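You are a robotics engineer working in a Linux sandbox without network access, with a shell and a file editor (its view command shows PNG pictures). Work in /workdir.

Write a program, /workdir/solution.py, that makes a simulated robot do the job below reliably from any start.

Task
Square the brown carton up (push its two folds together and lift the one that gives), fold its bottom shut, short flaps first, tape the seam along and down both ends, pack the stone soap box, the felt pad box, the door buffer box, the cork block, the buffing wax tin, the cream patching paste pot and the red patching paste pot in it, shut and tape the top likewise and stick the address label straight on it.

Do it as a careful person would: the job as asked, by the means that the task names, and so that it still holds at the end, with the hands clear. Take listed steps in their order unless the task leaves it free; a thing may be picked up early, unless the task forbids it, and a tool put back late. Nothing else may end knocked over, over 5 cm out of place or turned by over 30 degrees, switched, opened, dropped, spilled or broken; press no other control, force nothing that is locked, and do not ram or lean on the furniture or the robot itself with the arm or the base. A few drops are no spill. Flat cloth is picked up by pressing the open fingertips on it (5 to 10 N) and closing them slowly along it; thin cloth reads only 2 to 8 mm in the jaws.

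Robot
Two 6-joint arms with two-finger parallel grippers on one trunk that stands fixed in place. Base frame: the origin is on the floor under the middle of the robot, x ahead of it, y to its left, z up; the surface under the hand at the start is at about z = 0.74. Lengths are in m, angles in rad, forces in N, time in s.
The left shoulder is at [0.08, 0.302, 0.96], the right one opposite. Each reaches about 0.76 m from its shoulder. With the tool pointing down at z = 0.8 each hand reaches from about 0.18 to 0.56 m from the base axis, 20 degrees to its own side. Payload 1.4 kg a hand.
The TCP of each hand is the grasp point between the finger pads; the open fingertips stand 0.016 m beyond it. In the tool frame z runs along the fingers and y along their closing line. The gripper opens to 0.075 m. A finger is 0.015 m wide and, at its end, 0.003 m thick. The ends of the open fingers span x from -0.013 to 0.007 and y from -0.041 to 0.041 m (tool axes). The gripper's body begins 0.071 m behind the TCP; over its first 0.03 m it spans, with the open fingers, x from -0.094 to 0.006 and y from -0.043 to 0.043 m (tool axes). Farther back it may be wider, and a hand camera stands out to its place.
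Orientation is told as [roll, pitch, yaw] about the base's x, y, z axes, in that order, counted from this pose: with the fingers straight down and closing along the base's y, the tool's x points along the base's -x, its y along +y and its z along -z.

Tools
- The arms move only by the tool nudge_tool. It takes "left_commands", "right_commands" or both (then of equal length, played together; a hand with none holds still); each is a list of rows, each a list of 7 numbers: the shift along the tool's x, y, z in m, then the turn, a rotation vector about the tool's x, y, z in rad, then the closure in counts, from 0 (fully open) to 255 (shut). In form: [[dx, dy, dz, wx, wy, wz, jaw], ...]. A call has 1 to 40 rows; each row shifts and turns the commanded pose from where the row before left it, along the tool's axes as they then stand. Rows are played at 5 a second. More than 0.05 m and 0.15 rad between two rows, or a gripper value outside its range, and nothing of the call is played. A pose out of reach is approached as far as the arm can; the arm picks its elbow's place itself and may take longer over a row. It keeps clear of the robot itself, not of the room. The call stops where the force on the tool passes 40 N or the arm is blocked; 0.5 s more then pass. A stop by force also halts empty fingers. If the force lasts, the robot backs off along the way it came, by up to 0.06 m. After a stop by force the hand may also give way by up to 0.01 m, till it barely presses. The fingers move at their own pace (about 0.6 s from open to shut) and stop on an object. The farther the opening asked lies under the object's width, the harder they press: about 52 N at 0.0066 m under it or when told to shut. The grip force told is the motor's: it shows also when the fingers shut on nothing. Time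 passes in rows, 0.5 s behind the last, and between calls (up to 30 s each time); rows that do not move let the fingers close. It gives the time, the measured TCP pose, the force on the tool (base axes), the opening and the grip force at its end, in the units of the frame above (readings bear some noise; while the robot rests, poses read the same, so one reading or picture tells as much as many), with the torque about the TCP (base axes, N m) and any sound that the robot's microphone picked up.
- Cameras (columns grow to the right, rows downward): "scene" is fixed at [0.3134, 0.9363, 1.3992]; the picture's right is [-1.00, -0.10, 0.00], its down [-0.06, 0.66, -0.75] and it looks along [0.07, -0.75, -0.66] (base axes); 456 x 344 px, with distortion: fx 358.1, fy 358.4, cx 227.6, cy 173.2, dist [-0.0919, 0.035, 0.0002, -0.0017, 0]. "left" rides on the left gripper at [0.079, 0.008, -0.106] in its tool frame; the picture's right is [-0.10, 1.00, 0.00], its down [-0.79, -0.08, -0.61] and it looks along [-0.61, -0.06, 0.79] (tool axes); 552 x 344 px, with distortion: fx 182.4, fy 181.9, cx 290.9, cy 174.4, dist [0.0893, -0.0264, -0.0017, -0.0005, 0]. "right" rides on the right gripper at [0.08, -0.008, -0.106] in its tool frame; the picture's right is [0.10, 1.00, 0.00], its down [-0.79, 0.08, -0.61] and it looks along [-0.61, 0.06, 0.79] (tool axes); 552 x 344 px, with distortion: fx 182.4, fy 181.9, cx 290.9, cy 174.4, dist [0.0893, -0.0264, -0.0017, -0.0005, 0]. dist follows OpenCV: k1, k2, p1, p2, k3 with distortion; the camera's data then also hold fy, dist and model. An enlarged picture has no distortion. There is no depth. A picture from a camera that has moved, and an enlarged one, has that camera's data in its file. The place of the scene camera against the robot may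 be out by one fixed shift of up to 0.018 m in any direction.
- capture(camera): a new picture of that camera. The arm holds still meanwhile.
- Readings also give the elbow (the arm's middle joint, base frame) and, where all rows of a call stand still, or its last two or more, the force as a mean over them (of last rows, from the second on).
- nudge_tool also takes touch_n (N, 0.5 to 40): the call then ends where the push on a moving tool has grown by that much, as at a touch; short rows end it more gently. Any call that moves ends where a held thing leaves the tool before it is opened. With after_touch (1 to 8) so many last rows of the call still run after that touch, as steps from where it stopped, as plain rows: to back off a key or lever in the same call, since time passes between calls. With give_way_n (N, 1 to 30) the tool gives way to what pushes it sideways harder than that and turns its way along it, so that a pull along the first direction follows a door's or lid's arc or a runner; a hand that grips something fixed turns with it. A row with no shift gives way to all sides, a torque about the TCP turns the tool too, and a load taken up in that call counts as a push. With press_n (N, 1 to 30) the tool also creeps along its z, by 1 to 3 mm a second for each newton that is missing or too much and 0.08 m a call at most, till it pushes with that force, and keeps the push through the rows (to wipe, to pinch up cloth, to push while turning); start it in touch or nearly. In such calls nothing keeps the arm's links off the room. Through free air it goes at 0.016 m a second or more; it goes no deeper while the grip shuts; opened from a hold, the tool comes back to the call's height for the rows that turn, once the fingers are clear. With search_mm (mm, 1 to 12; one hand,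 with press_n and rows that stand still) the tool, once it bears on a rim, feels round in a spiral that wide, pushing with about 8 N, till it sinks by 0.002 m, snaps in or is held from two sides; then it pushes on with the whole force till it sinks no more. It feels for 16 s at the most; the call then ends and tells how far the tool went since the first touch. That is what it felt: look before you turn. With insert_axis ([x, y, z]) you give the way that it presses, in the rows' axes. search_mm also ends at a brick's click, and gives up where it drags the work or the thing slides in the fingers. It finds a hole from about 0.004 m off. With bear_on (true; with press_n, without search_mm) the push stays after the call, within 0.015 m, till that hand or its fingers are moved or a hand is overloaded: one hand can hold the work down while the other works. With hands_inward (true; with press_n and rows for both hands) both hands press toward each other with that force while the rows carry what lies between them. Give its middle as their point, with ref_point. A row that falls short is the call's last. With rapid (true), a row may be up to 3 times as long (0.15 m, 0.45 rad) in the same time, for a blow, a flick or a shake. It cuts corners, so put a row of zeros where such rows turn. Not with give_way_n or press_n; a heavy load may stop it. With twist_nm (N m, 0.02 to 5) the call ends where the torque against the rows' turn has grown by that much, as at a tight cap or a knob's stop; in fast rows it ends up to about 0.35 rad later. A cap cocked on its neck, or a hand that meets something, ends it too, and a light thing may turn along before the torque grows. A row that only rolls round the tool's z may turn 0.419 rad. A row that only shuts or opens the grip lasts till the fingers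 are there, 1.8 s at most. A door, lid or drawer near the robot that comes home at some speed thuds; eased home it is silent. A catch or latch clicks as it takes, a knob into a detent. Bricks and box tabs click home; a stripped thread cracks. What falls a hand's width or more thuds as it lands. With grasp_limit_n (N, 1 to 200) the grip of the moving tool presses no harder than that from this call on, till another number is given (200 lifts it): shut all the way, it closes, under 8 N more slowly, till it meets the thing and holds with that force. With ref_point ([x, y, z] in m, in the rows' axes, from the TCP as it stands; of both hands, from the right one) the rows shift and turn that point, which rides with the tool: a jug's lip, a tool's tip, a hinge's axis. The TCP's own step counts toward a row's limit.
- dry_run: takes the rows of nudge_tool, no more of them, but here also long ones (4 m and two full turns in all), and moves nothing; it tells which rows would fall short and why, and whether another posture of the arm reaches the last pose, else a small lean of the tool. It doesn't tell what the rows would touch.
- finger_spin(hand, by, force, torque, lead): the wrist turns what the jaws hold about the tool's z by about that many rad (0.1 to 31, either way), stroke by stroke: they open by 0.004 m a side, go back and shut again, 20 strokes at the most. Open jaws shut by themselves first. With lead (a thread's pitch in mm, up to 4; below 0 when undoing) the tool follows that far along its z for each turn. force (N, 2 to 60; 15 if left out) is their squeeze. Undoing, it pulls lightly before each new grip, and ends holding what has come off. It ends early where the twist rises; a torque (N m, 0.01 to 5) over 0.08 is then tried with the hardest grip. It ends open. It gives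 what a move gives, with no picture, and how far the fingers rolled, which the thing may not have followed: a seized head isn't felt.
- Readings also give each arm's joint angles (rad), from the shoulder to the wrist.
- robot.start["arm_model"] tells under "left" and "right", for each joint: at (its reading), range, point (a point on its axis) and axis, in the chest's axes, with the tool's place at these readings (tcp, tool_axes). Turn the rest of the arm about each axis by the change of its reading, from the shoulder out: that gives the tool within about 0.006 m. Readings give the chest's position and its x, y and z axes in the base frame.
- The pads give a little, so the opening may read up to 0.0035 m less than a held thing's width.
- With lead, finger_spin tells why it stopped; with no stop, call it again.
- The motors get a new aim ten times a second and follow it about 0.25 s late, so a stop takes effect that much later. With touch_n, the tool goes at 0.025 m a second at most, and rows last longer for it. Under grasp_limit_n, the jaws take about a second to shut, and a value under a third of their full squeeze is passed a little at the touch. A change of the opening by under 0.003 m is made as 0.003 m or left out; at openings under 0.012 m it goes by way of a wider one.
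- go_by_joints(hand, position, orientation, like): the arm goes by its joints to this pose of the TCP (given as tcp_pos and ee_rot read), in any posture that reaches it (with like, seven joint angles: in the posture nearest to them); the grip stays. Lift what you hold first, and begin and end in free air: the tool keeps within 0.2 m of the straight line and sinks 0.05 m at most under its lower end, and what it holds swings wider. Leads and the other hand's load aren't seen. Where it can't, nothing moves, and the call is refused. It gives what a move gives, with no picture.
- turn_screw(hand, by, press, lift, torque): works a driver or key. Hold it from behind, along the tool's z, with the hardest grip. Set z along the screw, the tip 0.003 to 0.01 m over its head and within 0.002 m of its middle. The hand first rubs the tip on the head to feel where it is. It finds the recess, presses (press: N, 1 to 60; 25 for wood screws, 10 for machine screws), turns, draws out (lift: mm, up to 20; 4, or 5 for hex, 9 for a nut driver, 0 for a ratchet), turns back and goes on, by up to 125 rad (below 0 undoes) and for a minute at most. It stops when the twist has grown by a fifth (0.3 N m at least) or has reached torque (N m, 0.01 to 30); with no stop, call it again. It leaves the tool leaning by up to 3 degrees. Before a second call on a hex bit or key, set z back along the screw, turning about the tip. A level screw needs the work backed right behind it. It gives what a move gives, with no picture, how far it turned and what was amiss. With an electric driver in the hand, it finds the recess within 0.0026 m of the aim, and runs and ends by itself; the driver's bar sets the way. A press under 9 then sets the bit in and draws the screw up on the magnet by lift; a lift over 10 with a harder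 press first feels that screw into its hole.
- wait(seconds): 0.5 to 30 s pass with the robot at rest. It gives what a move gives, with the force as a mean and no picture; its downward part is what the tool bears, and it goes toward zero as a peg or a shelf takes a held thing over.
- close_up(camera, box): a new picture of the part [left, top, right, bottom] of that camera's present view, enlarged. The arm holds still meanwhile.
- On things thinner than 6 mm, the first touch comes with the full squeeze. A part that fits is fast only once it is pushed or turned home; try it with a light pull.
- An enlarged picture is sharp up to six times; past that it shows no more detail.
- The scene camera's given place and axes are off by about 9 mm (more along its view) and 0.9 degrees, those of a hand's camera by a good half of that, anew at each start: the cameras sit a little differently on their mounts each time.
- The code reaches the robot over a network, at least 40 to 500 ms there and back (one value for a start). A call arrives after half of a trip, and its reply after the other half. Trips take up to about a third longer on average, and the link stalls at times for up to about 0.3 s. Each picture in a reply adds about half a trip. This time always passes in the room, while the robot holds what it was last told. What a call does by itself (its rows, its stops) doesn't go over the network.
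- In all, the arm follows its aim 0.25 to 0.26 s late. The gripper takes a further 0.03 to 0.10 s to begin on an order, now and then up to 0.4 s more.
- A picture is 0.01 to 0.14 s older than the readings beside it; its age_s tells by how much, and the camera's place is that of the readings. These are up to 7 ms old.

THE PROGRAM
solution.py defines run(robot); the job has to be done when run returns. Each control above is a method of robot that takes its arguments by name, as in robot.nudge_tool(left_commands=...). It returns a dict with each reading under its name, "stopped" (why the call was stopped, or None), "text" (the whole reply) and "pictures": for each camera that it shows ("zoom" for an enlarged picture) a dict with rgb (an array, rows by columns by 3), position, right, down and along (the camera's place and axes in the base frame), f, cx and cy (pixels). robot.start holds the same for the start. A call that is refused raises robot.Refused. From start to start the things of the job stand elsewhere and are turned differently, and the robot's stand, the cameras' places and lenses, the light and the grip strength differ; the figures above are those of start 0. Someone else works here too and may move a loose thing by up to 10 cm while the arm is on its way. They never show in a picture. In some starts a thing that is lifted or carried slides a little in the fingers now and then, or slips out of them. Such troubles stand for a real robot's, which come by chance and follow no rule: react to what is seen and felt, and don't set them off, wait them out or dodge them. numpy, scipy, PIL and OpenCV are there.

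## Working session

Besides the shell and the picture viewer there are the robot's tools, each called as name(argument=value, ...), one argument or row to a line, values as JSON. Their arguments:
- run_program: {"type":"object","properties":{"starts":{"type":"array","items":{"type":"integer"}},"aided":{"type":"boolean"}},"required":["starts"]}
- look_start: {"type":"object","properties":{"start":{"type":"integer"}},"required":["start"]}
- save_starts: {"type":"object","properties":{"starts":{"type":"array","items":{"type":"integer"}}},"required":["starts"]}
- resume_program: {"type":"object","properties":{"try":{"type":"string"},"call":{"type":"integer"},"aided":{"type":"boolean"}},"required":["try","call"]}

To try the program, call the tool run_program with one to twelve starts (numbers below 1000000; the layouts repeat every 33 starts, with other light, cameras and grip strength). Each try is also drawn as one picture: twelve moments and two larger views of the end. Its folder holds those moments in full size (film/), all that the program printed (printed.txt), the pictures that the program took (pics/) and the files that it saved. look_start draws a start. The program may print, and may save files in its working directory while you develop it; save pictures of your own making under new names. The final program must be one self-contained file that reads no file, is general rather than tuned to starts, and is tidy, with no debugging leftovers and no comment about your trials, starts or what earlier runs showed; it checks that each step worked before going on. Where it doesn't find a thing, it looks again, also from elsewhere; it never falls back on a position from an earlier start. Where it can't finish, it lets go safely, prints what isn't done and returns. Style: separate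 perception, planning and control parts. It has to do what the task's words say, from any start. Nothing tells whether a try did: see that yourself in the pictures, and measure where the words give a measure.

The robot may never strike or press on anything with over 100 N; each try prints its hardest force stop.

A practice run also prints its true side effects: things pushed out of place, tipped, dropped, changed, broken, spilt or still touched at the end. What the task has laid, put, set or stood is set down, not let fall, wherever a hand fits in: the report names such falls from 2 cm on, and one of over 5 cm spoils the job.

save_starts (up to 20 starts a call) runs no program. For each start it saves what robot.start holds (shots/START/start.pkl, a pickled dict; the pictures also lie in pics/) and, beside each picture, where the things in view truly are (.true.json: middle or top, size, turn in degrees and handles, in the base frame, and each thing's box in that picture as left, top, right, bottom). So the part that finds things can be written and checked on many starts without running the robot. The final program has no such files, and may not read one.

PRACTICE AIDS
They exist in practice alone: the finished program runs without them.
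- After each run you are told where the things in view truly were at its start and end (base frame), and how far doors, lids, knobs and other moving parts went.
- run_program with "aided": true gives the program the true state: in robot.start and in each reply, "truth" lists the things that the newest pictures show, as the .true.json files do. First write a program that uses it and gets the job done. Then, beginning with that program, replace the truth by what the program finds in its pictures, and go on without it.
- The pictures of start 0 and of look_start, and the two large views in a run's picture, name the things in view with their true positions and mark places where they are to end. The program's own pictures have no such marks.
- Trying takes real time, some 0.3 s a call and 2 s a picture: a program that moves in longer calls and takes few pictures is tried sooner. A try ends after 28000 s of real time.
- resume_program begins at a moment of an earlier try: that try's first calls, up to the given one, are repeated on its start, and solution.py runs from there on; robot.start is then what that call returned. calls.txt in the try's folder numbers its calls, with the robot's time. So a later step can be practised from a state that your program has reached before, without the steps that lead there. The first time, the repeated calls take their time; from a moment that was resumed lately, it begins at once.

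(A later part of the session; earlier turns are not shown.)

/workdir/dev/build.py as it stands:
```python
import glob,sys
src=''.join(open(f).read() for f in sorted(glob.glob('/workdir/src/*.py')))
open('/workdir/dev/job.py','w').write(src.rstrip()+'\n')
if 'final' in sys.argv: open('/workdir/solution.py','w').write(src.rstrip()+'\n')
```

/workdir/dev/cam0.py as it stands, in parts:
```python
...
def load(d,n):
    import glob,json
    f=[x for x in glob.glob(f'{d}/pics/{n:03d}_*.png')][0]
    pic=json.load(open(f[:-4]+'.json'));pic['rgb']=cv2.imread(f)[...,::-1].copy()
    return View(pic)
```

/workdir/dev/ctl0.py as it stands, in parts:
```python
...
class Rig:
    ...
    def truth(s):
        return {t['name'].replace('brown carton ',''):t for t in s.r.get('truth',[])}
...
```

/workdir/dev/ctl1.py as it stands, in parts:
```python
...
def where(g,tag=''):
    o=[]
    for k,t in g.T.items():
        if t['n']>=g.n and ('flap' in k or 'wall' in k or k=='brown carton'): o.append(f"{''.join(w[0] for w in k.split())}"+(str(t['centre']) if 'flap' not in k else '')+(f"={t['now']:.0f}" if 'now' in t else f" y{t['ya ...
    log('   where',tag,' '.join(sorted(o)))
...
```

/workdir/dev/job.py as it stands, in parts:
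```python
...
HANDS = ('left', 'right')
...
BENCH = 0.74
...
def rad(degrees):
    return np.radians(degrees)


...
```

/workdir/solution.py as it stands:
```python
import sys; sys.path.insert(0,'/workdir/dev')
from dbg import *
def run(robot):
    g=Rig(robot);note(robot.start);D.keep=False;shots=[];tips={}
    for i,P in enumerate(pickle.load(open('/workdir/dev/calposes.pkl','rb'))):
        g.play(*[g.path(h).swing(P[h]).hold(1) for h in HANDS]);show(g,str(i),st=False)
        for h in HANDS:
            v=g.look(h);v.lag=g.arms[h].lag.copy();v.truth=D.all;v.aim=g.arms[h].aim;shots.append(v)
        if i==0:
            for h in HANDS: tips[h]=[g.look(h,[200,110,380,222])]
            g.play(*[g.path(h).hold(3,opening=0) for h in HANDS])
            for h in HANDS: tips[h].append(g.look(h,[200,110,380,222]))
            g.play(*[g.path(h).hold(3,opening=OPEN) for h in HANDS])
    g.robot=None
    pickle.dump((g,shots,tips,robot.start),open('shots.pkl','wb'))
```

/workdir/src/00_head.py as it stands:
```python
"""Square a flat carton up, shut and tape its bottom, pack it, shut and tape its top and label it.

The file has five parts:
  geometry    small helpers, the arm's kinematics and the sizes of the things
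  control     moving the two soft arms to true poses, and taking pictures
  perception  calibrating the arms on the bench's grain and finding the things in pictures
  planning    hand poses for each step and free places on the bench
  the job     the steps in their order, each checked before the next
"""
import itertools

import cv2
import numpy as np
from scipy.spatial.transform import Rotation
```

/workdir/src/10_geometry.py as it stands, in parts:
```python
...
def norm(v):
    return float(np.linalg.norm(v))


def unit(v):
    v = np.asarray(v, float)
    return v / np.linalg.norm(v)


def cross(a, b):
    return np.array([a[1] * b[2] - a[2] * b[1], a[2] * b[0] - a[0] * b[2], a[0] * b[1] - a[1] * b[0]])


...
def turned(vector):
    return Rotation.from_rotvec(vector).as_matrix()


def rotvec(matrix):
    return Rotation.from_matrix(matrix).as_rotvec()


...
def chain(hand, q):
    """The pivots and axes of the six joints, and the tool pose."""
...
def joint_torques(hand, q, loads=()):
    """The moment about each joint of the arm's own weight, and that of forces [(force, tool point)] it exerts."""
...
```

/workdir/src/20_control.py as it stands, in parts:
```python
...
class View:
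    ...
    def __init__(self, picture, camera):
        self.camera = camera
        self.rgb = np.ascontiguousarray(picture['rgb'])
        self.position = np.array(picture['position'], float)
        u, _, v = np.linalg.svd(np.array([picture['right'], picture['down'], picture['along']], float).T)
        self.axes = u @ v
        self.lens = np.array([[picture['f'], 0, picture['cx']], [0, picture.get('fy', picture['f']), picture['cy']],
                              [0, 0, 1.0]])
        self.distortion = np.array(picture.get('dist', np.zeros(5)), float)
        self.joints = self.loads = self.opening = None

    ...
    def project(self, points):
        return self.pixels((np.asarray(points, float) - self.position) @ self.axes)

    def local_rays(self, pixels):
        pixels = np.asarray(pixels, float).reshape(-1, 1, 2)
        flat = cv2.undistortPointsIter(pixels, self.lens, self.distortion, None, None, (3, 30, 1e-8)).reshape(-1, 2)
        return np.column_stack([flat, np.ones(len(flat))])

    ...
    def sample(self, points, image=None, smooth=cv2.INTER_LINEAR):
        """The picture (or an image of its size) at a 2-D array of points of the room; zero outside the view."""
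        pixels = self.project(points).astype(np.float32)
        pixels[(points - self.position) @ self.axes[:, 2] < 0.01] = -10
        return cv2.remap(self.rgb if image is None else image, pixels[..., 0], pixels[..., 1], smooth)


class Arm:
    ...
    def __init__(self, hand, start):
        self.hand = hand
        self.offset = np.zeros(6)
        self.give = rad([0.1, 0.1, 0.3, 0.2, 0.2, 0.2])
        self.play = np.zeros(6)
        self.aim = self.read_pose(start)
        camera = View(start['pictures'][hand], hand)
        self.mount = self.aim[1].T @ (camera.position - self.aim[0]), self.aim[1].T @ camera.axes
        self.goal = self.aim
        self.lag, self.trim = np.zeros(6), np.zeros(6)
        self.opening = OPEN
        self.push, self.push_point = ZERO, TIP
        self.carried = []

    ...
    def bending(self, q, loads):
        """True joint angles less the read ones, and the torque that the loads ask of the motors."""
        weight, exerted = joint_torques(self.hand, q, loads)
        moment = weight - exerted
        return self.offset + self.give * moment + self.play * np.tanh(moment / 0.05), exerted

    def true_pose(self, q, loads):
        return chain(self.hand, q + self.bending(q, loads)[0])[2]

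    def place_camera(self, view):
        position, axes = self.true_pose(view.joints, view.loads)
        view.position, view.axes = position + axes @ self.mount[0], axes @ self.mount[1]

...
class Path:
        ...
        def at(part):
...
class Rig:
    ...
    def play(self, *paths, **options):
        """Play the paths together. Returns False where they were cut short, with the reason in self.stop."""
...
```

View /workdir/tmp/m.png

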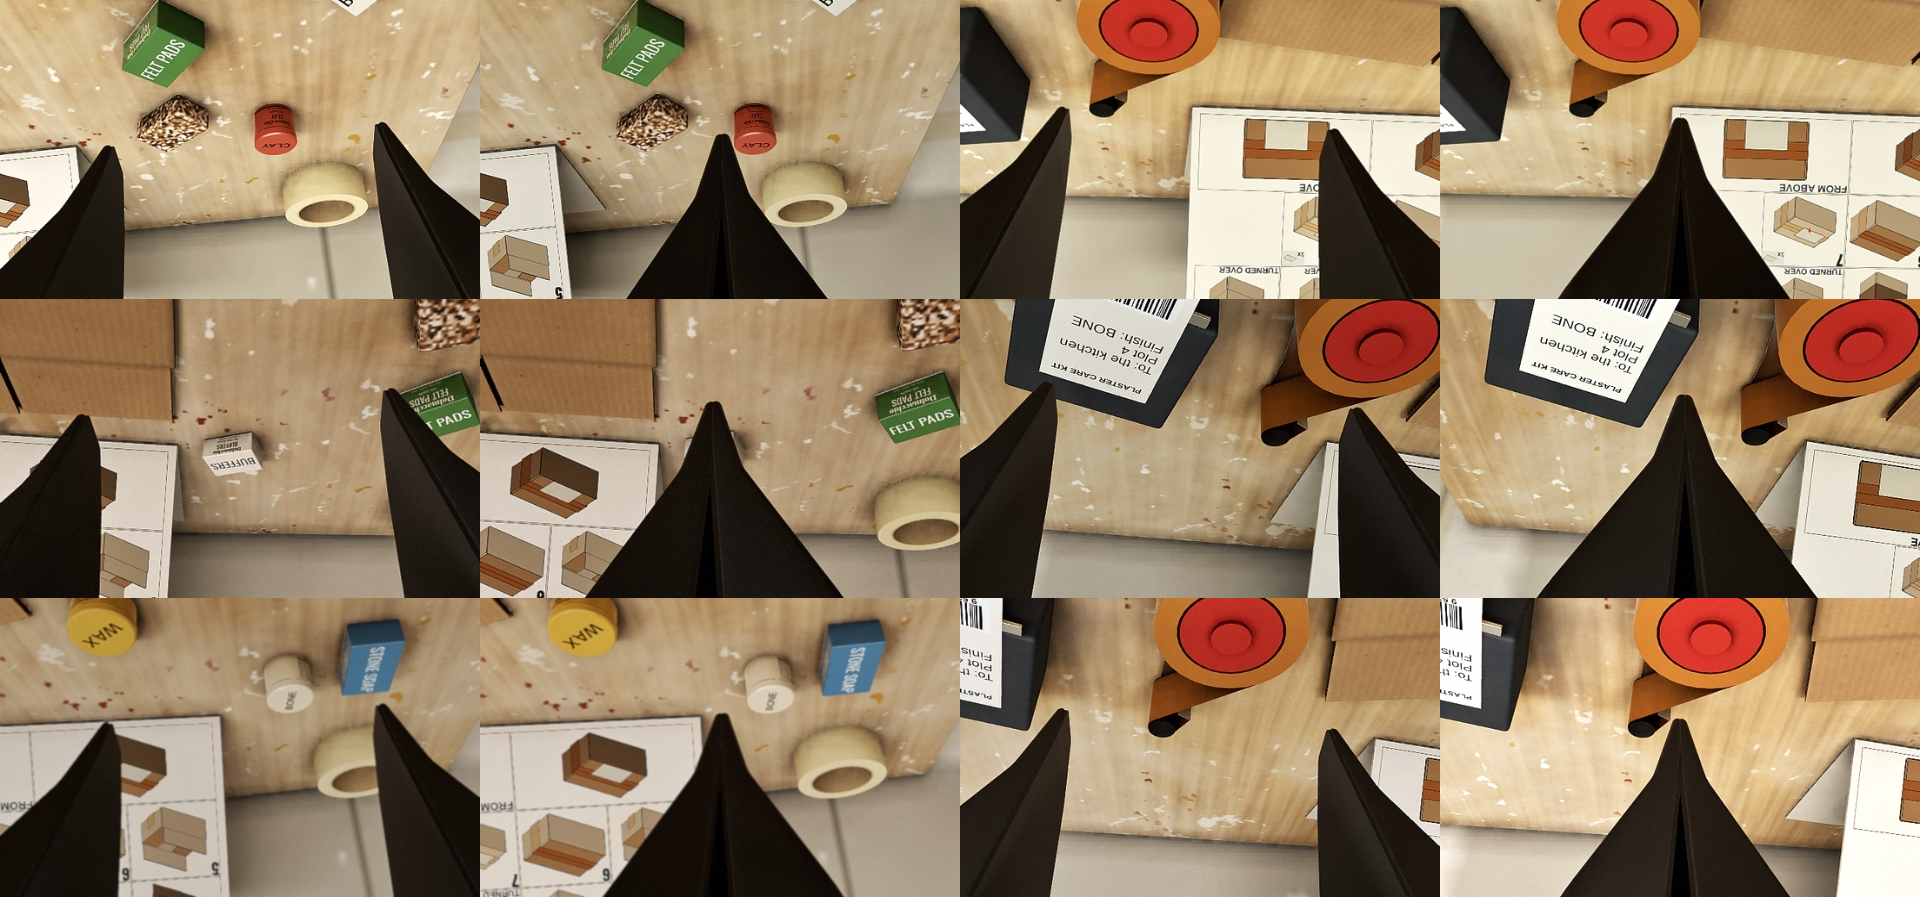

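```bash
cd /workdir; cat > src/30_calibration.py <<'E'
# ======================================================================================================================
# Perception
# ======================================================================================================================

FINGER_BOX = [200, 110, 380, 222]                # the part of a hand picture that holds the fingertips
FINGER_MARK = np.array([0.0, 0.0015, 0.016])     # what shows as a finger's end, from its pad's face (tool axes)


class Chart:
    """A level grid for pictures seen from straight above: rows run toward the robot, columns to its right."""

    def __init__(self, xs, ys, cell):
        self.x, self.y, self.cell = xs[1], ys[1], cell
        self.shape = int((xs[1] - xs[0]) / cell), int((ys[1] - ys[0]) / cell)

    def place(self, column, row, z):
        return np.stack(np.broadcast_arrays(self.x - row * self.cell, self.y - column * self.cell, z), -1)

    def points(self, z):
        rows, columns = np.indices(self.shape)
        return self.place(columns, rows, z)

    def cells(self, points):
        points = np.asarray(points, float)
        return np.stack([self.y - points[..., 1], self.x - points[..., 0]], -1) / self.cell


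def lit(view):
    """The pixels that aren't the black of the fingers or of the label feeder."""
    value = cv2.GaussianBlur(view.rgb.max(2), (0, 0), 1)
    return value > 0.5 * np.percentile(value, 75)


class Grain:
    """Spots of the bench's grain in one hand picture: their places as first guessed, their looks and their rays."""

    def __init__(self, view):
        reach = 1.3 * (view.position[2] - BENCH)
        x, y = view.position[:2]
        chart = Chart((max(0.2, x - reach), min(0.85, x + reach)), (y - reach, y + reach), 0.001)
        points = chart.points(BENCH)
        clear = cv2.erode(lit(view).astype(np.uint8), np.ones((7, 7), np.uint8), borderValue=0)
        mask = view.sample(points, clear) * (np.hypot(points[..., 0] - x, points[..., 1] - y) < reach)
        image = view.sample(points, np.ascontiguousarray(view.rgb[..., 2]), cv2.INTER_CUBIC)
        sift = cv2.SIFT_create(contrastThreshold=0.015)
        spots = {spot.pt: cv2.KeyPoint(*spot.pt, spot.size, 0, spot.response, spot.octave)
                 for spot in sift.detect(image, mask) if spot.size < 20}
        spots, self.looks = sift.compute(image, list(spots.values()))
        self.places = np.array([chart.place(spot.pt[0] - 0.25, spot.pt[1] - 0.25, BENCH) for spot in spots]).reshape(-1, 3)
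        self.rays = (self.places - view.position) @ view.axes

    def shared_with(self, other):
        """The rays, in both pictures, of some spots that both show; None if there are too few."""
        if min(len(self.places), len(other.places)) < 12:
            return None
        near = np.abs(self.places[:, None, :2] - other.places[None, :, :2]).max(2) < 0.08
        if near.any(1).sum() < 12:
            return None
        apart = (self.looks ** 2).sum(1)[:, None] + (other.looks ** 2).sum(1) - 2 * self.looks @ other.looks.T
        apart[~near] = 1e8
        best, second = np.sort(np.partition(apart, 1, axis=1)[:, :2], axis=1).T
        mine = np.flatnonzero((best < 0.56 * second) & (best < 280 ** 2))
        if len(mine) < 12:
            return None
        theirs = apart[mine].argmin(1)
        fits = cv2.findHomography(self.places[mine, :2], other.places[theirs, :2], cv2.RANSAC, 0.0012)[1]
        if fits is None or fits.sum() < 12:
            return None
        kept = np.flatnonzero(fits)
        kept = kept[np.linspace(0, len(kept) - 1, min(len(kept), 30)).astype(int)]
        return self.rays[mine[kept]], other.rays[theirs[kept]]


def finger_ends(view):
    """(tool point, ray) for each fingertip that stands clear in an enlarged picture of FINGER_BOX."""
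    value = cv2.GaussianBlur(view.rgb.max(2).astype(np.float32), (0, 0), 0.7)
    found = []
    for side in (-1, 1) if view.opening > 0.01 else (0,):
        mark = FINGER_MARK * [1, side, 1] + Y * side * view.opening / 2
        position, axes = view.tool
        column, row = view.project(position + axes @ mark).round().astype(int)
        top, left = max(row - 45, 0), max(column - 45, 0)
        patch = value[top:row + 60, left:column + 46]
        dark = patch < np.percentile(patch, 8) + 0.3 * (np.percentile(patch, 70) - np.percentile(patch, 8))
        parts = cv2.connectedComponents(dark.astype(np.uint8), connectivity=4)[1]
        if not parts[-1].any():
            continue
        rows, columns = np.nonzero(parts == np.bincount(parts[-1][parts[-1] > 0]).argmax())
        end = rows <= rows.min() + 3
        if rows.min() > 2 and np.ptp(columns[end]) < 22 and np.ptp(columns[rows <= rows.min() + 15]) < 34:
            found.append((mark, view.local_rays([left + columns[end].mean(), top + rows.min()])[0]))
    return found


class Calibration:
    """Finds how the arms truly stand: pictures taken from many postures have to agree on the bench's grain."""

    # For each arm: joint offsets, give under load, play, and the camera's shift and turn on its mount.
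    SPREAD = np.concatenate([rad([3.0] * 6), rad([0.01, 0.3, 0.3, 0.6, 0.6, 0.6]), rad([0.01] + [0.3] * 5),
                             [0.004] * 3, rad([0.6] * 3)])
    POSTURE_SPREAD = rad(0.25)

    def __init__(self, arms):
        self.arms = arms
        self.views, self.grains, self.pairs, self.marks = [], [], [], []
        self.moved = np.zeros(48)

    def add(self, view):
        grain = Grain(view)
        for i, other in enumerate(self.grains):
            shared = grain.shared_with(other)
            if shared:
                self.pairs.append((len(self.views), i, *shared))
        self.views.append(view)
        self.grains.append(grain)

    def add_fingers(self, view):
        ends = finger_ends(view)
        self.marks += [(view.camera, mark, ray) for mark, ray in ends]
        return len(ends)

    def camera(self, view, own):
        """A picture's camera pose, and its motion (shift at the origin, turn) for each unknown that bears on it."""
        arm = self.arms[view.camera]
        weight, exerted = joint_torques(arm.hand, view.joints, view.loads)
        pivots, joint_axes, (tcp, axes) = chain(arm.hand, view.joints + arm.bending(view.joints, view.loads)[0] + own)
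        position = tcp + axes @ arm.mount[0]
        joints = np.vstack([np.cross(pivots, joint_axes).T, joint_axes.T])
        mount = np.block([[axes, np.cross(position, axes.T).T], [np.zeros((3, 3)), axes]])
        moment = weight - exerted
        motion = np.hstack([joints, joints * moment, joints * np.tanh(moment / 0.05), mount, joints])
        return position, axes @ arm.mount[1], motion

    @staticmethod
    def on_bench(camera, rays):
        position, axes, motion = camera
        rays = rays @ axes.T
        rays = rays / rays[:, 2:]
        points = position + rays * (BENCH - position[2])
        shifts = motion[None, :3] + np.cross(motion[3:].T[None], points[:, None]).transpose(0, 2, 1)
        return points[:, :2], shifts[:, :2] - rays[:, :2, None] * shifts[:, 2:]

    def solve(self, rounds=12):
        """Sets the arms' models. Returns the usual gap left between two pictures of one spot."""
        count = len(self.views)
        own = np.zeros((count, 6))
        spread = np.concatenate([self.SPREAD, self.SPREAD, np.full(6 * count, self.POSTURE_SPREAD)])
        columns = [np.r_[24 * HANDS.index(view.camera) + np.arange(24), 48 + 6 * i + np.arange(6)]
                   for i, view in enumerate(self.views)]
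        for step in range(rounds):
            normal = np.diag(1 / spread ** 2)
            pull = np.concatenate([self.moved, own.ravel()]) / spread ** 2
            cameras = [self.camera(view, own[i]) for i, view in enumerate(self.views)]
            gaps = []
            for i, j, rays_i, rays_j in self.pairs:
                (a, motion_a), (b, motion_b) = self.on_bench(cameras[i], rays_i), self.on_bench(cameras[j], rays_j)
                gaps.append(np.linalg.norm(a - b, axis=1))
                scale = max(0.0006, 0.03 * 0.5 ** step)
                trust = 1 / (0.0012 * (1 + (gaps[-1] / scale) ** 2)) * min(1.0, 0.004 / scale)
                rows = (np.concatenate([motion_a, -motion_b], 2) * trust[:, None, None]).reshape(-1, 60)
                used = np.concatenate([columns[i], columns[j]])
                np.add.at(normal, np.ix_(used, used), rows.T @ rows)
                np.add.at(pull, used, rows.T @ ((a - b) * trust[:, None]).ravel())
            for hand, mark, ray in self.marks:
                position, axes = self.arms[hand].mount
                way = unit(axes @ ray)
                across = np.eye(3) - np.outer(way, way)
                gap = across @ (position - mark)
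                rows = np.hstack([across, np.cross(np.eye(3), way).T * (way @ (mark - position))])
                trust = 1 / (0.0003 ** 2 * (1 + (step > 2) * (norm(gap) / 0.001) ** 2))
                used = 24 * HANDS.index(hand) + np.arange(18, 24)
                normal[np.ix_(used, used)] += trust * rows.T @ rows
                pull[used] += trust * rows.T @ gap
            change = -np.linalg.solve(normal, pull)
            self.moved += change[:48]
            own += change[48:].reshape(-1, 6)
            for hand, part in zip(HANDS, change[:48].reshape(2, 24)):
                arm = self.arms[hand]
                arm.offset, arm.give, arm.play = arm.offset + part[:6], arm.give + part[6:12], arm.play + part[12:18]
                arm.mount = arm.mount[0] + part[18:21], turned(part[21:]) @ arm.mount[1]
        for i, view in enumerate(self.views):
            view.position, view.axes = self.camera(view, own[i])[:2]
        self.own, self.normal = own, normal
        return float(np.median(np.concatenate(gaps)))


E
python3 - <<'E'
import re
p='/workdir/src/20_control.py';s=open(p).read()
s=s.replace("""        position, axes = self.true_pose(view.joints, view.loads)
        view.position""","""        view.tool = position, axes = self.true_pose(view.joints, view.loads)
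        view.position""").replace("self.joints = self.loads = self.opening = None","self.joints = self.loads = self.opening = self.tool = None")
open(p,'w').write(s)
E
tail -c 100 src/20_control.py | od -c | tail -3; python3 dev/build.py
cat > dev/cal2.py <<'E'
from dbg import *
import copy
S=(9,0,17,5,22,30)
if __name__=='__main__':
  for s in S:
    g,shots,tips,start=pickle.load(open(f'/workdir/runs/032_start{s}/shots.pkl','rb'))
    t=time.time();c=Calibration(g.arms)
    for v in shots: c.add(v)
    for h in HANDS:
        for v in tips[h]: g.arms[h].place_camera(v)
    c.ends={h:sum([finger_ends(v) for v in tips[h]],[]) for h in HANDS}
    print(s,len(c.pairs),round(time.time()-t,1),'LR',sum(shots[i].camera!=shots[j].camera for i,j,_,_ in c.pairs),[len(c.ends[h]) for h in HANDS])
    c.grains=[];pickle.dump(c,open(f'/workdir/tmp/cal{s}.pkl','wb'))
    c.SPREAD=c.SPREAD.copy();c.SPREAD[6:12]=rad([.01,1,1,2,2,2]);c.SPREAD[13:18]=rad(1)
    m0={h:g.arms[h].mount for h in HANDS}
    r=c.solve();print(' gap',round(r*1e3,2),'t',round(time.time()-t,1))
    np.set_printoptions(precision=2)
    for k,h in enumerate(HANDS):
        a=g.arms[h];print(' ',h[0],'off',np.degrees(a.offset),'give',np.degrees(a.give[1:]),'play',np.degrees(a.play[1:]),'eps',np.degrees(c.own[k::2].std(0)))
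        print('     mount',a.mount[0]*1e3,'given',m0[h][0]*1e3,np.degrees(rotvec(a.mount[1]@m0[h][1].T)))
E
cd dev; python3 cal2.py
```

```text
0000120                           r   e   t   u   r   n       v   i   e
0000140   w  \n  \n  \n
0000144
9 397 22.8 LR 83 [3, 3]
 gap 0.53 t 23.9
  l off [-0.85 -0.7   0.04 -2.26  0.41 -1.44] give [ 0.04  0.13  0.2  -0.5   0.12] play [-0.08  0.    0.09  0.08 -0.  ] eps [0.11 0.08 0.08 0.05 0.18 0.11]
     mount [  83.07    7.93 -104.07] given [  79.03    7.73 -106.31] [ 0.26 -0.05  0.06]
  r off [-0.15 -0.59 -0.89 -2.98 -3.2   0.98] give [ 0.06  0.19  0.05 -0.21  0.1 ] play [-0.07 -0.1  -0.21  0.06 -0.36] eps [0.11 0.1  0.07 0.07 0.12 0.09]
     mount [  81.3    -6.61 -106.84] given [  79.78   -8.38 -105.81] [-0.09 -0.31 -0.05]
0 361 21.7 LR 55 [2, 1]
 gap 0.54 t 22.6
  l off [-1.29 -0.23 -0.77  1.97 -2.79  3.07] give [ 0.    0.34  0.03 -0.38  0.21] play [-0.03 -0.09  0.21  0.11  0.08] eps [0.11 0.11 0.1  0.09 0.14 0.08]
     mount [ 69.72   8.31 -94.04] given [  79.12    7.8  -106.66] [ 0.2  -0.83 -0.17]
  r off [ 0.21  0.05 -1.14  2.21  0.72 -0.27] give [ 0.    0.33 -0.06  0.21  0.14] play [ 0.01 -0.13  0.06 -0.05 -0.19] eps [0.14 0.13 0.08 0.09 0.12 0.09]
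     mount [ 67.56  -5.69 -94.76] given [  80.09   -7.15 -105.83] [ 0.04 -0.04 -0.05]
17 303 18.2 LR 31 [3, 3]
 gap 0.6 t 19.1
  l off [ 2.78 -0.2   0.49 -3.15  1.76 -1.27] give [ 0.02 -0.16  0.18  0.02  0.14] play [-0.02  0.05  0.12 -0.01  0.04] eps [0.12 0.06 0.05 0.06 0.14 0.07]
     mount [  79.73    9.57 -107.26] given [  79.97    7.55 -106.74] [ 0.7  -0.   -0.05]
  r off [-1.81  0.01 -1.    2.24  0.88  0.84] give [0.01 0.25 0.03 0.33 0.15] play [ 0.   -0.11  0.06 -0.01 -0.03] eps [0.1  0.11 0.05 0.06 0.09 0.07]
     mount [  81.67   -7.38 -106.64] given [  79.24   -6.6  -105.74] [-0.37  0.17  0.07]
5 406 21.1 LR 75 [3, 2]
 gap 0.89 t 22.2
  l off [-0.34  0.66 -0.41 -0.42  0.59 -0.57] give [-0.04  0.09  0.01 -0.19  0.26] play [ 0.07 -0.05 -0.06  0.14  0.33] eps [0.28 0.16 0.08 0.16 0.2  0.26]
     mount [  88.      9.06 -113.93] given [  79.64    7.4  -106.79] [ 0.05 -0.43 -0.03]
  r off [ 0.59 -0.22 -0.82 -1.16 -0.84 -4.42] give [0.04 0.15 0.09 0.49 0.17] play [-0.02 -0.09 -0.05 -0.06 -0.04] eps [0.1  0.1  0.08 0.06 0.12 0.07]
     mount [  84.12   -8.85 -110.71] given [  80.1    -6.9  -105.85] [ 0.29  0.37 -0.09]
22 289 16.5 LR 36 [3, 2]
 gap 0.68 t 17.4
  l off [ 1.36 -0.76 -0.62 -3.79 -0.74 -2.94] give [ 0.04  0.26 -0.07 -0.24  0.14] play [-0.08 -0.07  0.01  0.16  0.04] eps [0.13 0.07 0.09 0.1  0.12 0.07]
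     mount [  76.91    9.42 -104.99] given [  79.94    7.64 -106.96] [-0.19 -0.25  0.02]
  r off [-1.62 -0.15 -1.08  0.66 -0.58  3.03] give [ 0.03  0.3  -0.12  0.02  0.11] play [-0.02 -0.12 -0.08 -0.06 -0.28] eps [0.14 0.12 0.07 0.07 0.17 0.1 ]
     mount [  74.95   -4.31 -101.69] given [  79.59   -6.89 -105.56] [ 0.04 -0.33  0.01]
30 328 17.6 LR 31 [3, 2]
 gap 1.0 t 18.6
  l off [-0.76  0.52  0.5   3.01 -1.31 -0.01] give [-0.06  0.06  0.06 -0.07  0.16] play [ 0.06  0.06  0.17 -0.19  0.11] eps [0.19 0.14 0.1  0.15 0.2  0.12]
     mount [  84.23    8.03 -117.2 ] given [  80.21    7.28 -106.46] [ 0.11 -0.46 -0.02]
  r off [-0.21 -0.19 -0.42  2.76 -2.07 -2.55] give [0.01 0.26 0.04 0.53 0.15] play [-0.02 -0.05  0.18 -0.05 -0.11] eps [0.1  0.1  0.06 0.08 0.1  0.07]
     mount [  81.72   -9.33 -100.6 ] given [  79.69   -6.67 -105.57] [-0.37  0.13  0.02]
```

```bash
cd /workdir/dev; python3 - <<'E'
from dbg import *
g,shots,tips,start=pickle.load(open(f'/workdir/runs/032_start9/shots.pkl','rb'))
for t in shots[0].truth[:6]: print(t)
E
python3 -c "
import json;d=json.load(open('/workdir/shots/9/pics/000_left.true.json'));print(str(d)[:900])"
```

```text
{'name': 'brown carton', 'centre': [0.498, -0.03, 0.742], 'size': [0.22, 0.101, 0.004], 'yaw': -98.0, 'tilt': 0, 'foot_top_z': [0.74, 0.743]}
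{'name': 'stone soap box', 'centre': [0.429, 0.272, 0.754], 'size': [0.075, 0.048, 0.028], 'yaw': -140.0, 'tilt': 0, 'foot_top_z': [0.74, 0.768]}
{'name': 'brown carton inside', 'top': [0.454, -0.024, 0.818], 'size': [0.208, 0.138], 'yaw': -98.0}
{'name': 'felt pad box', 'centre': [0.559, 0.254, 0.756], 'size': [0.062, 0.045, 0.032], 'yaw': 136.0, 'tilt': 0, 'foot_top_z': [0.74, 0.772]}
{'name': 'door buffer box', 'centre': [0.51, 0.42, 0.752], 'size': [0.055, 0.04, 0.025], 'yaw': 135.0, 'tilt': 0, 'foot_top_z': [0.74, 0.765]}
{'name': 'cork block', 'centre': [0.682, 0.232, 0.753], 'size': [0.045, 0.07, 0.026], 'yaw': 36.0, 'tilt': 0, 'foot_top_z': [0.74, 0.766]}
{'time_s': 0.0, 'things': [{'name': 'brown carton', 'centre': [0.498, -0.03, 0.742], 'size': [0.22, 0.101, 0.004], 'yaw': -98.0, 'tilt': 0, 'foot_top_z': [0.74, 0.743], 'box': [1, 203, 106, 231]}, {'name': 'stone soap box', 'centre': [0.429, 0.272, 0.754], 'size': [0.075, 0.048, 0.028], 'yaw': -140.0, 'tilt': 0, 'foot_top_z': [0.74, 0.768], 'box': [121, 168, 177, 206]}, {'name': 'brown carton inside', 'top': [0.454, -0.024, 0.818], 'size': [0.208, 0.138], 'yaw': -98.0}, {'name': 'felt pad box', 'centre': [0.559, 0.254, 0.756], 'size': [0.062, 0.045, 0.032], 'yaw': 136.0, 'tilt': 0, 'foot_top_z': [0.74, 0.772], 'box': [157, 212, 190, 239]}, {'name': 'door buffer box', 'centre': [0.51, 0.42, 0.752], 'size': [0.055, 0.04, 0.025], 'yaw': 135.0, 'tilt': 0, 'foot_top_z': [0.74, 0.765]}, {'name': 'cork block', 'centre': [0.682, 0.232, 0.753], 'size': [0.045, 0.07, 0.026], 'yaw': 36.0, 'tilt': 0
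```

```bash
cd /workdir/dev; cat > cal3.py <<'E'
from dbg import *
from scipy.optimize import least_squares
S=(9,0,17,5,22,30)
data=[]
for s in S:
    c=pickle.load(open(f'/workdir/tmp/cal{s}.pkl','rb'))
    c.SPREAD=c.SPREAD.copy();c.SPREAD[18:21]=[.007,.003,.008]
    c.solve()
    for h in HANDS:
        p,R=c.arms[h].mount
        e=c.ends[h];o=[]
        for m,r in e:
            d=unit(R@r);q=p+d*((m-p)@d);o.append(((q-m)*1e3).round(1));data.append((p,d,m))
        print(s,h,(p*1e3).round(1),*o)
    if s in (5,30):
        cams=[c.camera(v,c.own[i]) for i,v in enumerate(c.views)]
        im=np.full((700,1500,3),255,np.uint8);ch=Chart((.2,.9),(-.75,.75),.001)
        for i,j,a,b in c.pairs:
            A,B=c.on_bench(cams[i],a)[0],c.on_bench(cams[j],b)[0]
            for p,gp in zip(A,np.linalg.norm(A-B,axis=1)):
                cv2.circle(im,tuple(ch.cells(p).astype(int)),2,(0,160,0) if gp<.001 else (0,160,255) if gp<.003 else (0,0,255),-1)
        cv2.imwrite(f'/workdir/tmp/g{s}.png',im)
cv2.imwrite('/workdir/tmp/m.png',np.vstack([cv2.imread(f'/workdir/tmp/g{s}.png') for s in (5,30)])[::2,::2])
E
python3 cal3.py
```

```text
9 left [  83.1    7.9 -104. ] [ 3.2 -1.6  1.4] [3.3 1.1 1.9] [ 3.2 -0.3  2.1]
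9 right [  81.4   -6.7 -106.8] [ 3.9 -0.8  2.2] [4.2 1.6 2. ] [3.9 0.5 2.4]
0 left [ 69.6   8.3 -93.6] [ 4.2 -1.8  1.7] [ 4.  -0.5  2.3]
0 right [ 67.4  -5.8 -94.4] [5.3 1.9 2.1]
17 left [  79.6    9.4 -107.1] [ 4.4 -1.1  2.2] [3.9 2.3 1.8] [3.9 0.8 2.4]
17 right [  81.7   -7.3 -106.6] [ 4.6 -1.1  2.5] [4.8 1.4 2.4] [4.5 0.2 2.8]
5 left [  88.     8.9 -114.3] [ 2.4 -0.8  1.2] [2.4 3.3 0.7] [2.2 1.3 1.5]
5 right [  84.2   -8.7 -110.9] [3.8 1.9 1.6] [3.7 0.4 2.3]
22 left [  76.9    9.3 -104.9] [ 3.4 -1.   1.6] [3.  1.9 1.3] [3.  0.4 1.9]
22 right [  74.9   -4.5 -101.5] [ 5.  -0.4  2.8] [4.7 0.9 2.7]
30 left [  84.2    8.  -117.6] [ 4.  -1.1  2. ] [4.3 1.6 2.2] [4.  0.2 2.4]
30 right [  81.8   -9.1 -100.4] [4.5 0.4 3. ] [4.4 2.1 2. ]
```

View /workdir/tmp/m.png

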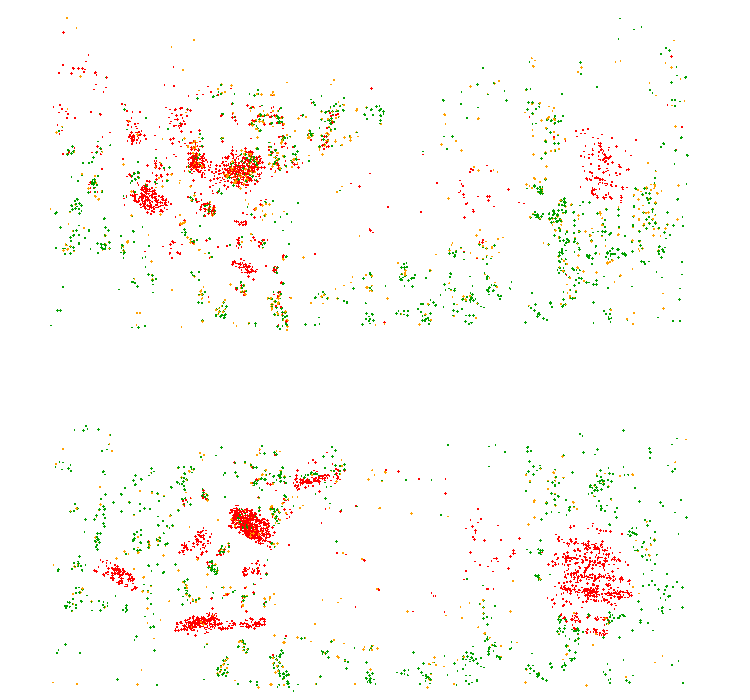

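```bash
cd /workdir; python3 - <<'E'
p='src/30_calibration.py';s=open(p).read()
a=s.index("        self.places = np.array([chart.place(spot");b=s.index("def finger_ends")
s=s[:a]+'''        places = np.array([chart.place(spot.pt[0] - 0.25, spot.pt[1] - 0.25, BENCH) for spot in spots]).reshape(-1, 3)
        self.view, self.rays = view, (places - view.position) @ view.axes

    def places(self):
        rays = self.rays @ self.view.axes.T
        return (self.view.position + rays * (BENCH - self.view.position[2]) / rays[:, 2:])[:, :2]

    def shared_with(self, other, within):
        """The rays, in both pictures, of well spread spots that both show; None if there are too few."""
        if min(len(self.rays), len(other.rays)) < 12:
            return None
        here, there = self.places(), other.places()
        apart = cdist(here, there)
        mine, theirs = np.flatnonzero(apart.min(1) < within), np.flatnonzero(apart.min(0) < 0.06)
        if min(len(mine), len(theirs)) < 12:
            return None
        apart, a, b = apart[np.ix_(mine, theirs)], self.looks[mine], other.looks[theirs]
        unlike = np.where(apart < max(within, 0.03), (a ** 2).sum(1)[:, None] + (b ** 2).sum(1) - 2 * a @ b.T, 1e8)
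        best, second = np.partition(unlike, 1, axis=1)[:, :2].T
        choice = unlike.argmin(1)
        good = np.flatnonzero((best < 0.6 * second) & (best < 280 ** 2) & (apart[np.arange(len(mine)), choice] < within))
        good = good[np.argsort(best[good])]
        good = good[np.unique(np.round(here[mine[good]] / 0.02), axis=0, return_index=True)[1]]
        mine, theirs = mine[good], theirs[choice[good]]
        if len(mine) >= 8 and within > 0.01:
            fits = cv2.findHomography(here[mine], there[theirs], cv2.RANSAC, 0.0012)[1]
            kept = np.flatnonzero(fits) if fits is not None else []
            mine, theirs = mine[kept], theirs[kept]
        return (self.rays[mine], other.rays[theirs]) if len(mine) >= 8 else None


'''+s[b:]
a=s.index("    def add(self, view)");b=s.index("    def add_fingers")
s=s[:a]+'''    def add(self, view):
        self.views.append(view)
        self.grains.append(Grain(view))

'''+s[b:]
s=s.replace('''    def solve(self, rounds=12):
        """Sets the arms' models. Returns the usual gap left between two pictures of one spot."""
        count = len(self.views)
        own = np.zeros((count, 6))
''','''    def solve(self):
        """Sets the arms' models. Returns the usual gap left between two pictures of one spot."""
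        own = np.zeros((len(self.views), 6))
        for within, rounds in ((0.09, 10), (0.005, 5), (0.003, 4)):
            pairs = [(i, j, self.grains[i].shared_with(self.grains[j], within))
                     for i, j in itertools.combinations(range(len(self.views)), 2)]
            self.pairs = [(i, j, *shared) for i, j, shared in pairs if shared]
            if not self.pairs:
                return np.inf
            gap = self.adjust(own, within / 3, rounds)
        return gap

    def adjust(self, own, first_gap, rounds):
        count = len(self.views)
''').replace("0.03 * 0.5 ** step","first_gap * 0.55 ** step").replace("(step > 2) *","(scale < 0.003) *")
s=s.replace("FINGER_MARK = np.array([0.0, 0.0015, 0.016]) ","FINGER_MARK = np.array([0.0058, 0.003, 0.016])")
s=s.replace("[0.004] * 3, rad([0.6] * 3)","[0.007, 0.003, 0.008], rad([0.6] * 3)")
open(p,'w').write(s)
p='src/00_head.py';s=open(p).read()
s=s.replace("from scipy.spatial.transform","from scipy.spatial.distance import cdist\nfrom scipy.spatial.transform");open(p,'w').write(s)
E
python3 dev/build.py; cd dev; cat > cal2.py <<'E'
from dbg import *
import copy
from multiprocessing import Pool
S=(9,0,17,5,22,30)
def one(s):
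    cv2.setNumThreads(1)
    g,shots,tips,start=pickle.load(open(f'/workdir/runs/032_start{s}/shots.pkl','rb'))
    t=time.time();c=Calibration(g.arms);o=[]
    for v in shots: c.add(v)
    for h in HANDS:
        for v in tips[h]: g.arms[h].place_camera(v);c.add_fingers(v)
    pickle.dump(c,open(f'/workdir/tmp/cal{s}.pkl','wb'))
    c.SPREAD=c.SPREAD.copy();c.SPREAD[6:12]=rad([.01,1,1,2,2,2]);c.SPREAD[13:18]=rad(1)
    m0={h:g.arms[h].mount for h in HANDS}
    r=c.solve();o.append(f"{s} pairs {len(c.pairs)} LR {sum(shots[i].camera!=shots[j].camera for i,j,_,_ in c.pairs)} gap {r*1e3:.2f} t {time.time()-t:.0f}")
    pickle.dump(c,open(f'/workdir/tmp/full{s}.pkl','wb'))
    np.set_printoptions(precision=2)
    for k,h in enumerate(HANDS):
        a=g.arms[h];o.append(f" {h[0]} off{np.degrees(a.offset)} give{np.degrees(a.give[1:])} play{np.degrees(a.play[1:])} eps{np.degrees(c.own[k::2].std(0))} m{(a.mount[0]*1e3).round(1)}")
    return '\n'.join(o)
if __name__=='__main__':
    for o in Pool(2).map(one,S): print(o)
E
OMP_NUM_THREADS=1 OPENBLAS_NUM_THREADS=1 python3 cal2.py
```

```text
9 pairs 448 LR 123 gap 0.59 t 17
 l off[-0.93 -0.74  0.09 -2.17  0.43 -1.19] give[ 0.05  0.07  0.22 -0.4   0.02] play[-0.08  0.01  0.14  0.03  0.04] eps[0.12 0.08 0.09 0.06 0.19 0.14] m[  84.     8.4 -103.9]
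 r off[-0.14 -0.24 -0.61 -3.07 -3.21  1.18] give[ 0.04  0.1   0.11 -0.13  0.11] play[-0.03 -0.07 -0.22 -0.   -0.31] eps[0.1  0.11 0.09 0.08 0.14 0.11] m[  82.1   -7.2 -107.7]
0 pairs 409 LR 88 gap 0.55 t 15
 l off[-1.24 -0.16 -0.71  2.02 -2.81  3.09] give[ 0.01  0.28  0.21 -0.37  0.2 ] play[-0.02 -0.08  0.19  0.07  0.08] eps[0.12 0.12 0.11 0.1  0.17 0.09] m[ 69.9   8.5 -93.6]
 r off[ 0.12 -0.05 -1.11  2.14  0.73 -0.1 ] give[ 0.    0.36 -0.1   0.21  0.13] play[-0.01 -0.12  0.03 -0.04 -0.26] eps[0.14 0.14 0.08 0.08 0.12 0.08] m[ 67.2  -6.1 -95.1]
17 pairs 338 LR 44 gap 0.55 t 14
 l off[ 2.66 -0.51  0.36 -3.19  1.72 -1.81] give[ 0.04 -0.1   0.16  0.02  0.15] play[-0.06  0.04  0.07 -0.07  0.07] eps[0.11 0.05 0.06 0.06 0.11 0.09] m[  80.1    8.  -107.4]
 r off[-1.77  0.31 -0.77  2.14  0.91  0.84] give[-0.    0.18 -0.03  0.37  0.14] play[ 0.03 -0.09  0.08 -0.04 -0.06] eps[0.1  0.12 0.04 0.08 0.09 0.08] m[  82.2   -7.5 -108.2]
5 pairs 432 LR 111 gap 0.63 t 15
 l off[-0.35 -0.39 -0.2  -0.41  0.6  -0.78] give[ 0.04  0.03  0.13 -0.13  0.13] play[-0.04 -0.02  0.1  -0.01  0.05] eps[0.11 0.07 0.08 0.05 0.19 0.1 ] m[  88.3    7.9 -111.4]
 r off[ 0.51 -0.22 -0.56 -1.   -0.8  -4.35] give[0.05 0.05 0.13 0.17 0.16] play[-0.02 -0.06 -0.14 -0.03 -0.05] eps[0.1  0.09 0.07 0.05 0.12 0.08] m[  84.6   -9.  -110.7]
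22 pairs 378 LR 88 gap 0.58 t 13
 l off[ 1.32 -0.69  0.07 -3.71 -0.77 -3.09] give[ 0.04  0.04  0.29 -0.18  0.14] play[-0.08  0.01  0.06  0.    0.12] eps[0.13 0.08 0.07 0.09 0.14 0.11] m[  77.8    8.8 -104.5]
 r off[-1.56  0.09 -1.72  0.49 -0.62  3.76] give[ 0.01  0.41 -0.2  -0.12  0.09] play[ 0.01 -0.19  0.04 -0.08 -0.45] eps[0.14 0.15 0.08 0.09 0.21 0.12] m[  74.9   -6.  -102.3]
30 pairs 329 LR 50 gap 0.54 t 13
 l off[-0.79  0.    0.2   2.95 -1.16  0.25] give[-0.01  0.13 -0.05 -0.93 -0.02] play[0.   0.02 0.26 0.05 0.04] eps[0.14 0.13 0.09 0.11 0.23 0.13] m[  84.6    8.  -117.7]
 r off[-0.26  0.17 -1.1   2.7  -2.06 -2.07] give[-0.01  0.37 -0.08  0.39  0.14] play[ 0.02 -0.12  0.16 -0.09 -0.15] eps[0.11 0.14 0.08 0.1  0.11 0.07] m[  82.3  -10.7 -102.1]
```

```bash
cd /workdir; python3 - <<'E'
p='src/30_calibration.py';s=open(p).read()
s=s.replace("rad([0.01, 0.3, 0.3, 0.6, 0.6, 0.6]), rad([0.01] + [0.3] * 5),","rad([0.01, 0.03, 0.15, 0.12, 0.3, 0.06]), rad([0.01] + [0.1] * 5),").replace("POSTURE_SPREAD = rad(0.25)","POSTURE_SPREAD = rad(0.15)")
open(p,'w').write(s)
p='src/20_control.py';s=open(p).read()
s=s.replace("rad([0.1, 0.1, 0.3, 0.2, 0.2, 0.2])","rad([0.0, 0.02, 0.17, 0.08, 0.0, 0.12])");open(p,'w').write(s)
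E
python3 dev/build.py; cd dev; cat > cal4.py <<'E'
from dbg import *
S=(9,0,17,5,22,30)
CS=[]
own=[];lag=[]
for s in S:
    c=pickle.load(open(f'/workdir/tmp/full{s}.pkl','rb'));n=len(c.views)
    own.append(np.degrees(c.own));lag.append([v.lag for v in c.views])
    cams=[c.camera(v,c.own[i]) for i,v in enumerate(c.views)]
    cols=[np.r_[24*HANDS.index(v.camera)+np.arange(24),48+6*i+np.arange(6)] for i,v in enumerate(c.views)]
    P=[]
    for i,j,ri,rj in c.pairs:
        (a,ma),(b,mb)=c.on_bench(cams[i],ri),c.on_bench(cams[j],rj)
        tr=1/(0.0012*(1+(np.linalg.norm(a-b,axis=1)/0.0006)**2))
        rows=(np.concatenate([ma,-mb],2)*tr[:,None,None]).reshape(-1,60);u=np.r_[cols[i],cols[j]]
        uu,inv=np.unique(u,return_inverse=True);Tm=np.zeros((60,len(uu)));Tm[np.arange(60),inv]=1;rows=rows@Tm
        P.append((i,j,uu,rows.T@rows))
    sp=np.concatenate([Calibration.SPREAD]*2+[np.full(6*n,rad(.15))]);N0=np.diag(1/sp**2)
    for k in (0,1): N0[24*k+18:24*k+24,24*k+18:24*k+24]+=(c.normal*0)[:6,:6]
    for hand,mark,ray in c.marks:
        position,axes=c.arms[hand].mount;way=unit(axes@ray);across=np.eye(3)-np.outer(way,way)
        rows=np.hstack([across,np.cross(np.eye(3),way).T*(way@(mark-position))]);u=24*HANDS.index(hand)+np.arange(18,24);N0[np.ix_(u,u)]+=rows.T@rows/.0003**2
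    J=[]
    for i,v in enumerate(c.views):
        m=cams[i][2][:,:18];t=v.tool[0];j=np.zeros((6,48));o=24*HANDS.index(v.camera)
        j[:3,o:o+18]=m[:3]+np.cross(m[3:].T,t).T;j[3:,o:o+18]=m[3:]*.1;J.append(j)
    J=np.vstack(J);CS.append((P,N0,J.T@J/n))
own=np.vstack(own);lag=np.vstack(lag)
print('lag corr',[round(np.corrcoef(own[:,k],lag[:,k])[0,1],2) for k in range(6)],[round(np.polyfit(lag[:,k],own[:,k],1)[0],3) for k in range(6)])
def cost(keep):
    o=[]
    idx=np.r_[np.arange(48),np.concatenate([48+6*i+np.arange(6) for i in sorted(keep)])]
    for P,N0,W in CS:
        N=N0.copy()
        for i,j,u,M in P:
            if i in keep and j in keep: N[u[:,None],u]+=M
        o.append(np.trace(np.linalg.solve(N[np.ix_(idx,idx)],np.eye(len(idx))[:,:48])[:48]@W))
    return np.sqrt(np.mean(o))*1e3
keep=set(range(56));print(cost(keep))
while len(keep)>20:
    for k in (0,1):
        sc=sorted((cost(keep-{i}),i) for i in keep if i%2==k and i>1)
        keep-={sc[0][1]}
        if len(keep)>36: keep-={sc[1][1]}
    print(len(keep)//2,round(cost(keep),2),sorted(keep) if len(keep)<30 else '',flush=True)
E
OMP_NUM_THREADS=1 OPENBLAS_NUM_THREADS=1 timeout 570 python3 cal4.py
```

```text
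Traceback (most recent call last):
  File "/workdir/dev/cal4.py", line 24, in <module>
    m=cams[i][2][:,:18];t=v.tool[0];j=np.zeros((6,48));o=24*HANDS.index(v.camera)
                          ^^^^^^
AttributeError: 'View' object has no attribute 'tool'
```

```bash
cd /workdir/dev; sed -i 's/t=v.tool\[0\]/t=chain(v.camera,v.joints)[2][0]/' cal4.py; OMP_NUM_THREADS=1 OPENBLAS_NUM_THREADS=1 timeout 570 python3 cal4.py
```

```text
lag corr [np.float64(-0.57), np.float64(-0.18), np.float64(0.01), np.float64(0.24), np.float64(-0.28), np.float64(-0.11)] [np.float64(-0.069), np.float64(-0.021), np.float64(0.001), np.float64(0.02), np.float64(-0.045), np.float64(-0.012)]
1.156547148329932
26 1.16 
24 1.18 
22 1.2 
20 1.24 
18 1.28 
17 1.31 
16 1.34 
15 1.38 
14 1.42 [0, 1, 2, 6, 13, 17, 20, 22, 23, 26, 27, 29, 30, 31, 32, 33, 34, 36, 38, 41, 42, 46, 47, 49, 51, 53, 54, 55]
13 1.46 [0, 1, 2, 6, 13, 17, 22, 23, 26, 27, 29, 30, 31, 32, 33, 34, 36, 38, 41, 42, 46, 47, 49, 51, 53, 54]
12 1.52 [0, 1, 2, 6, 13, 17, 22, 23, 27, 29, 30, 31, 32, 33, 34, 36, 38, 41, 42, 46, 47, 49, 53, 54]
11 1.58 [0, 1, 2, 17, 22, 23, 27, 29, 30, 31, 32, 33, 34, 36, 38, 41, 42, 46, 47, 49, 53, 54]
10 1.66 [0, 1, 2, 17, 23, 27, 29, 30, 31, 32, 33, 34, 36, 38, 41, 42, 46, 49, 53, 54]
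```

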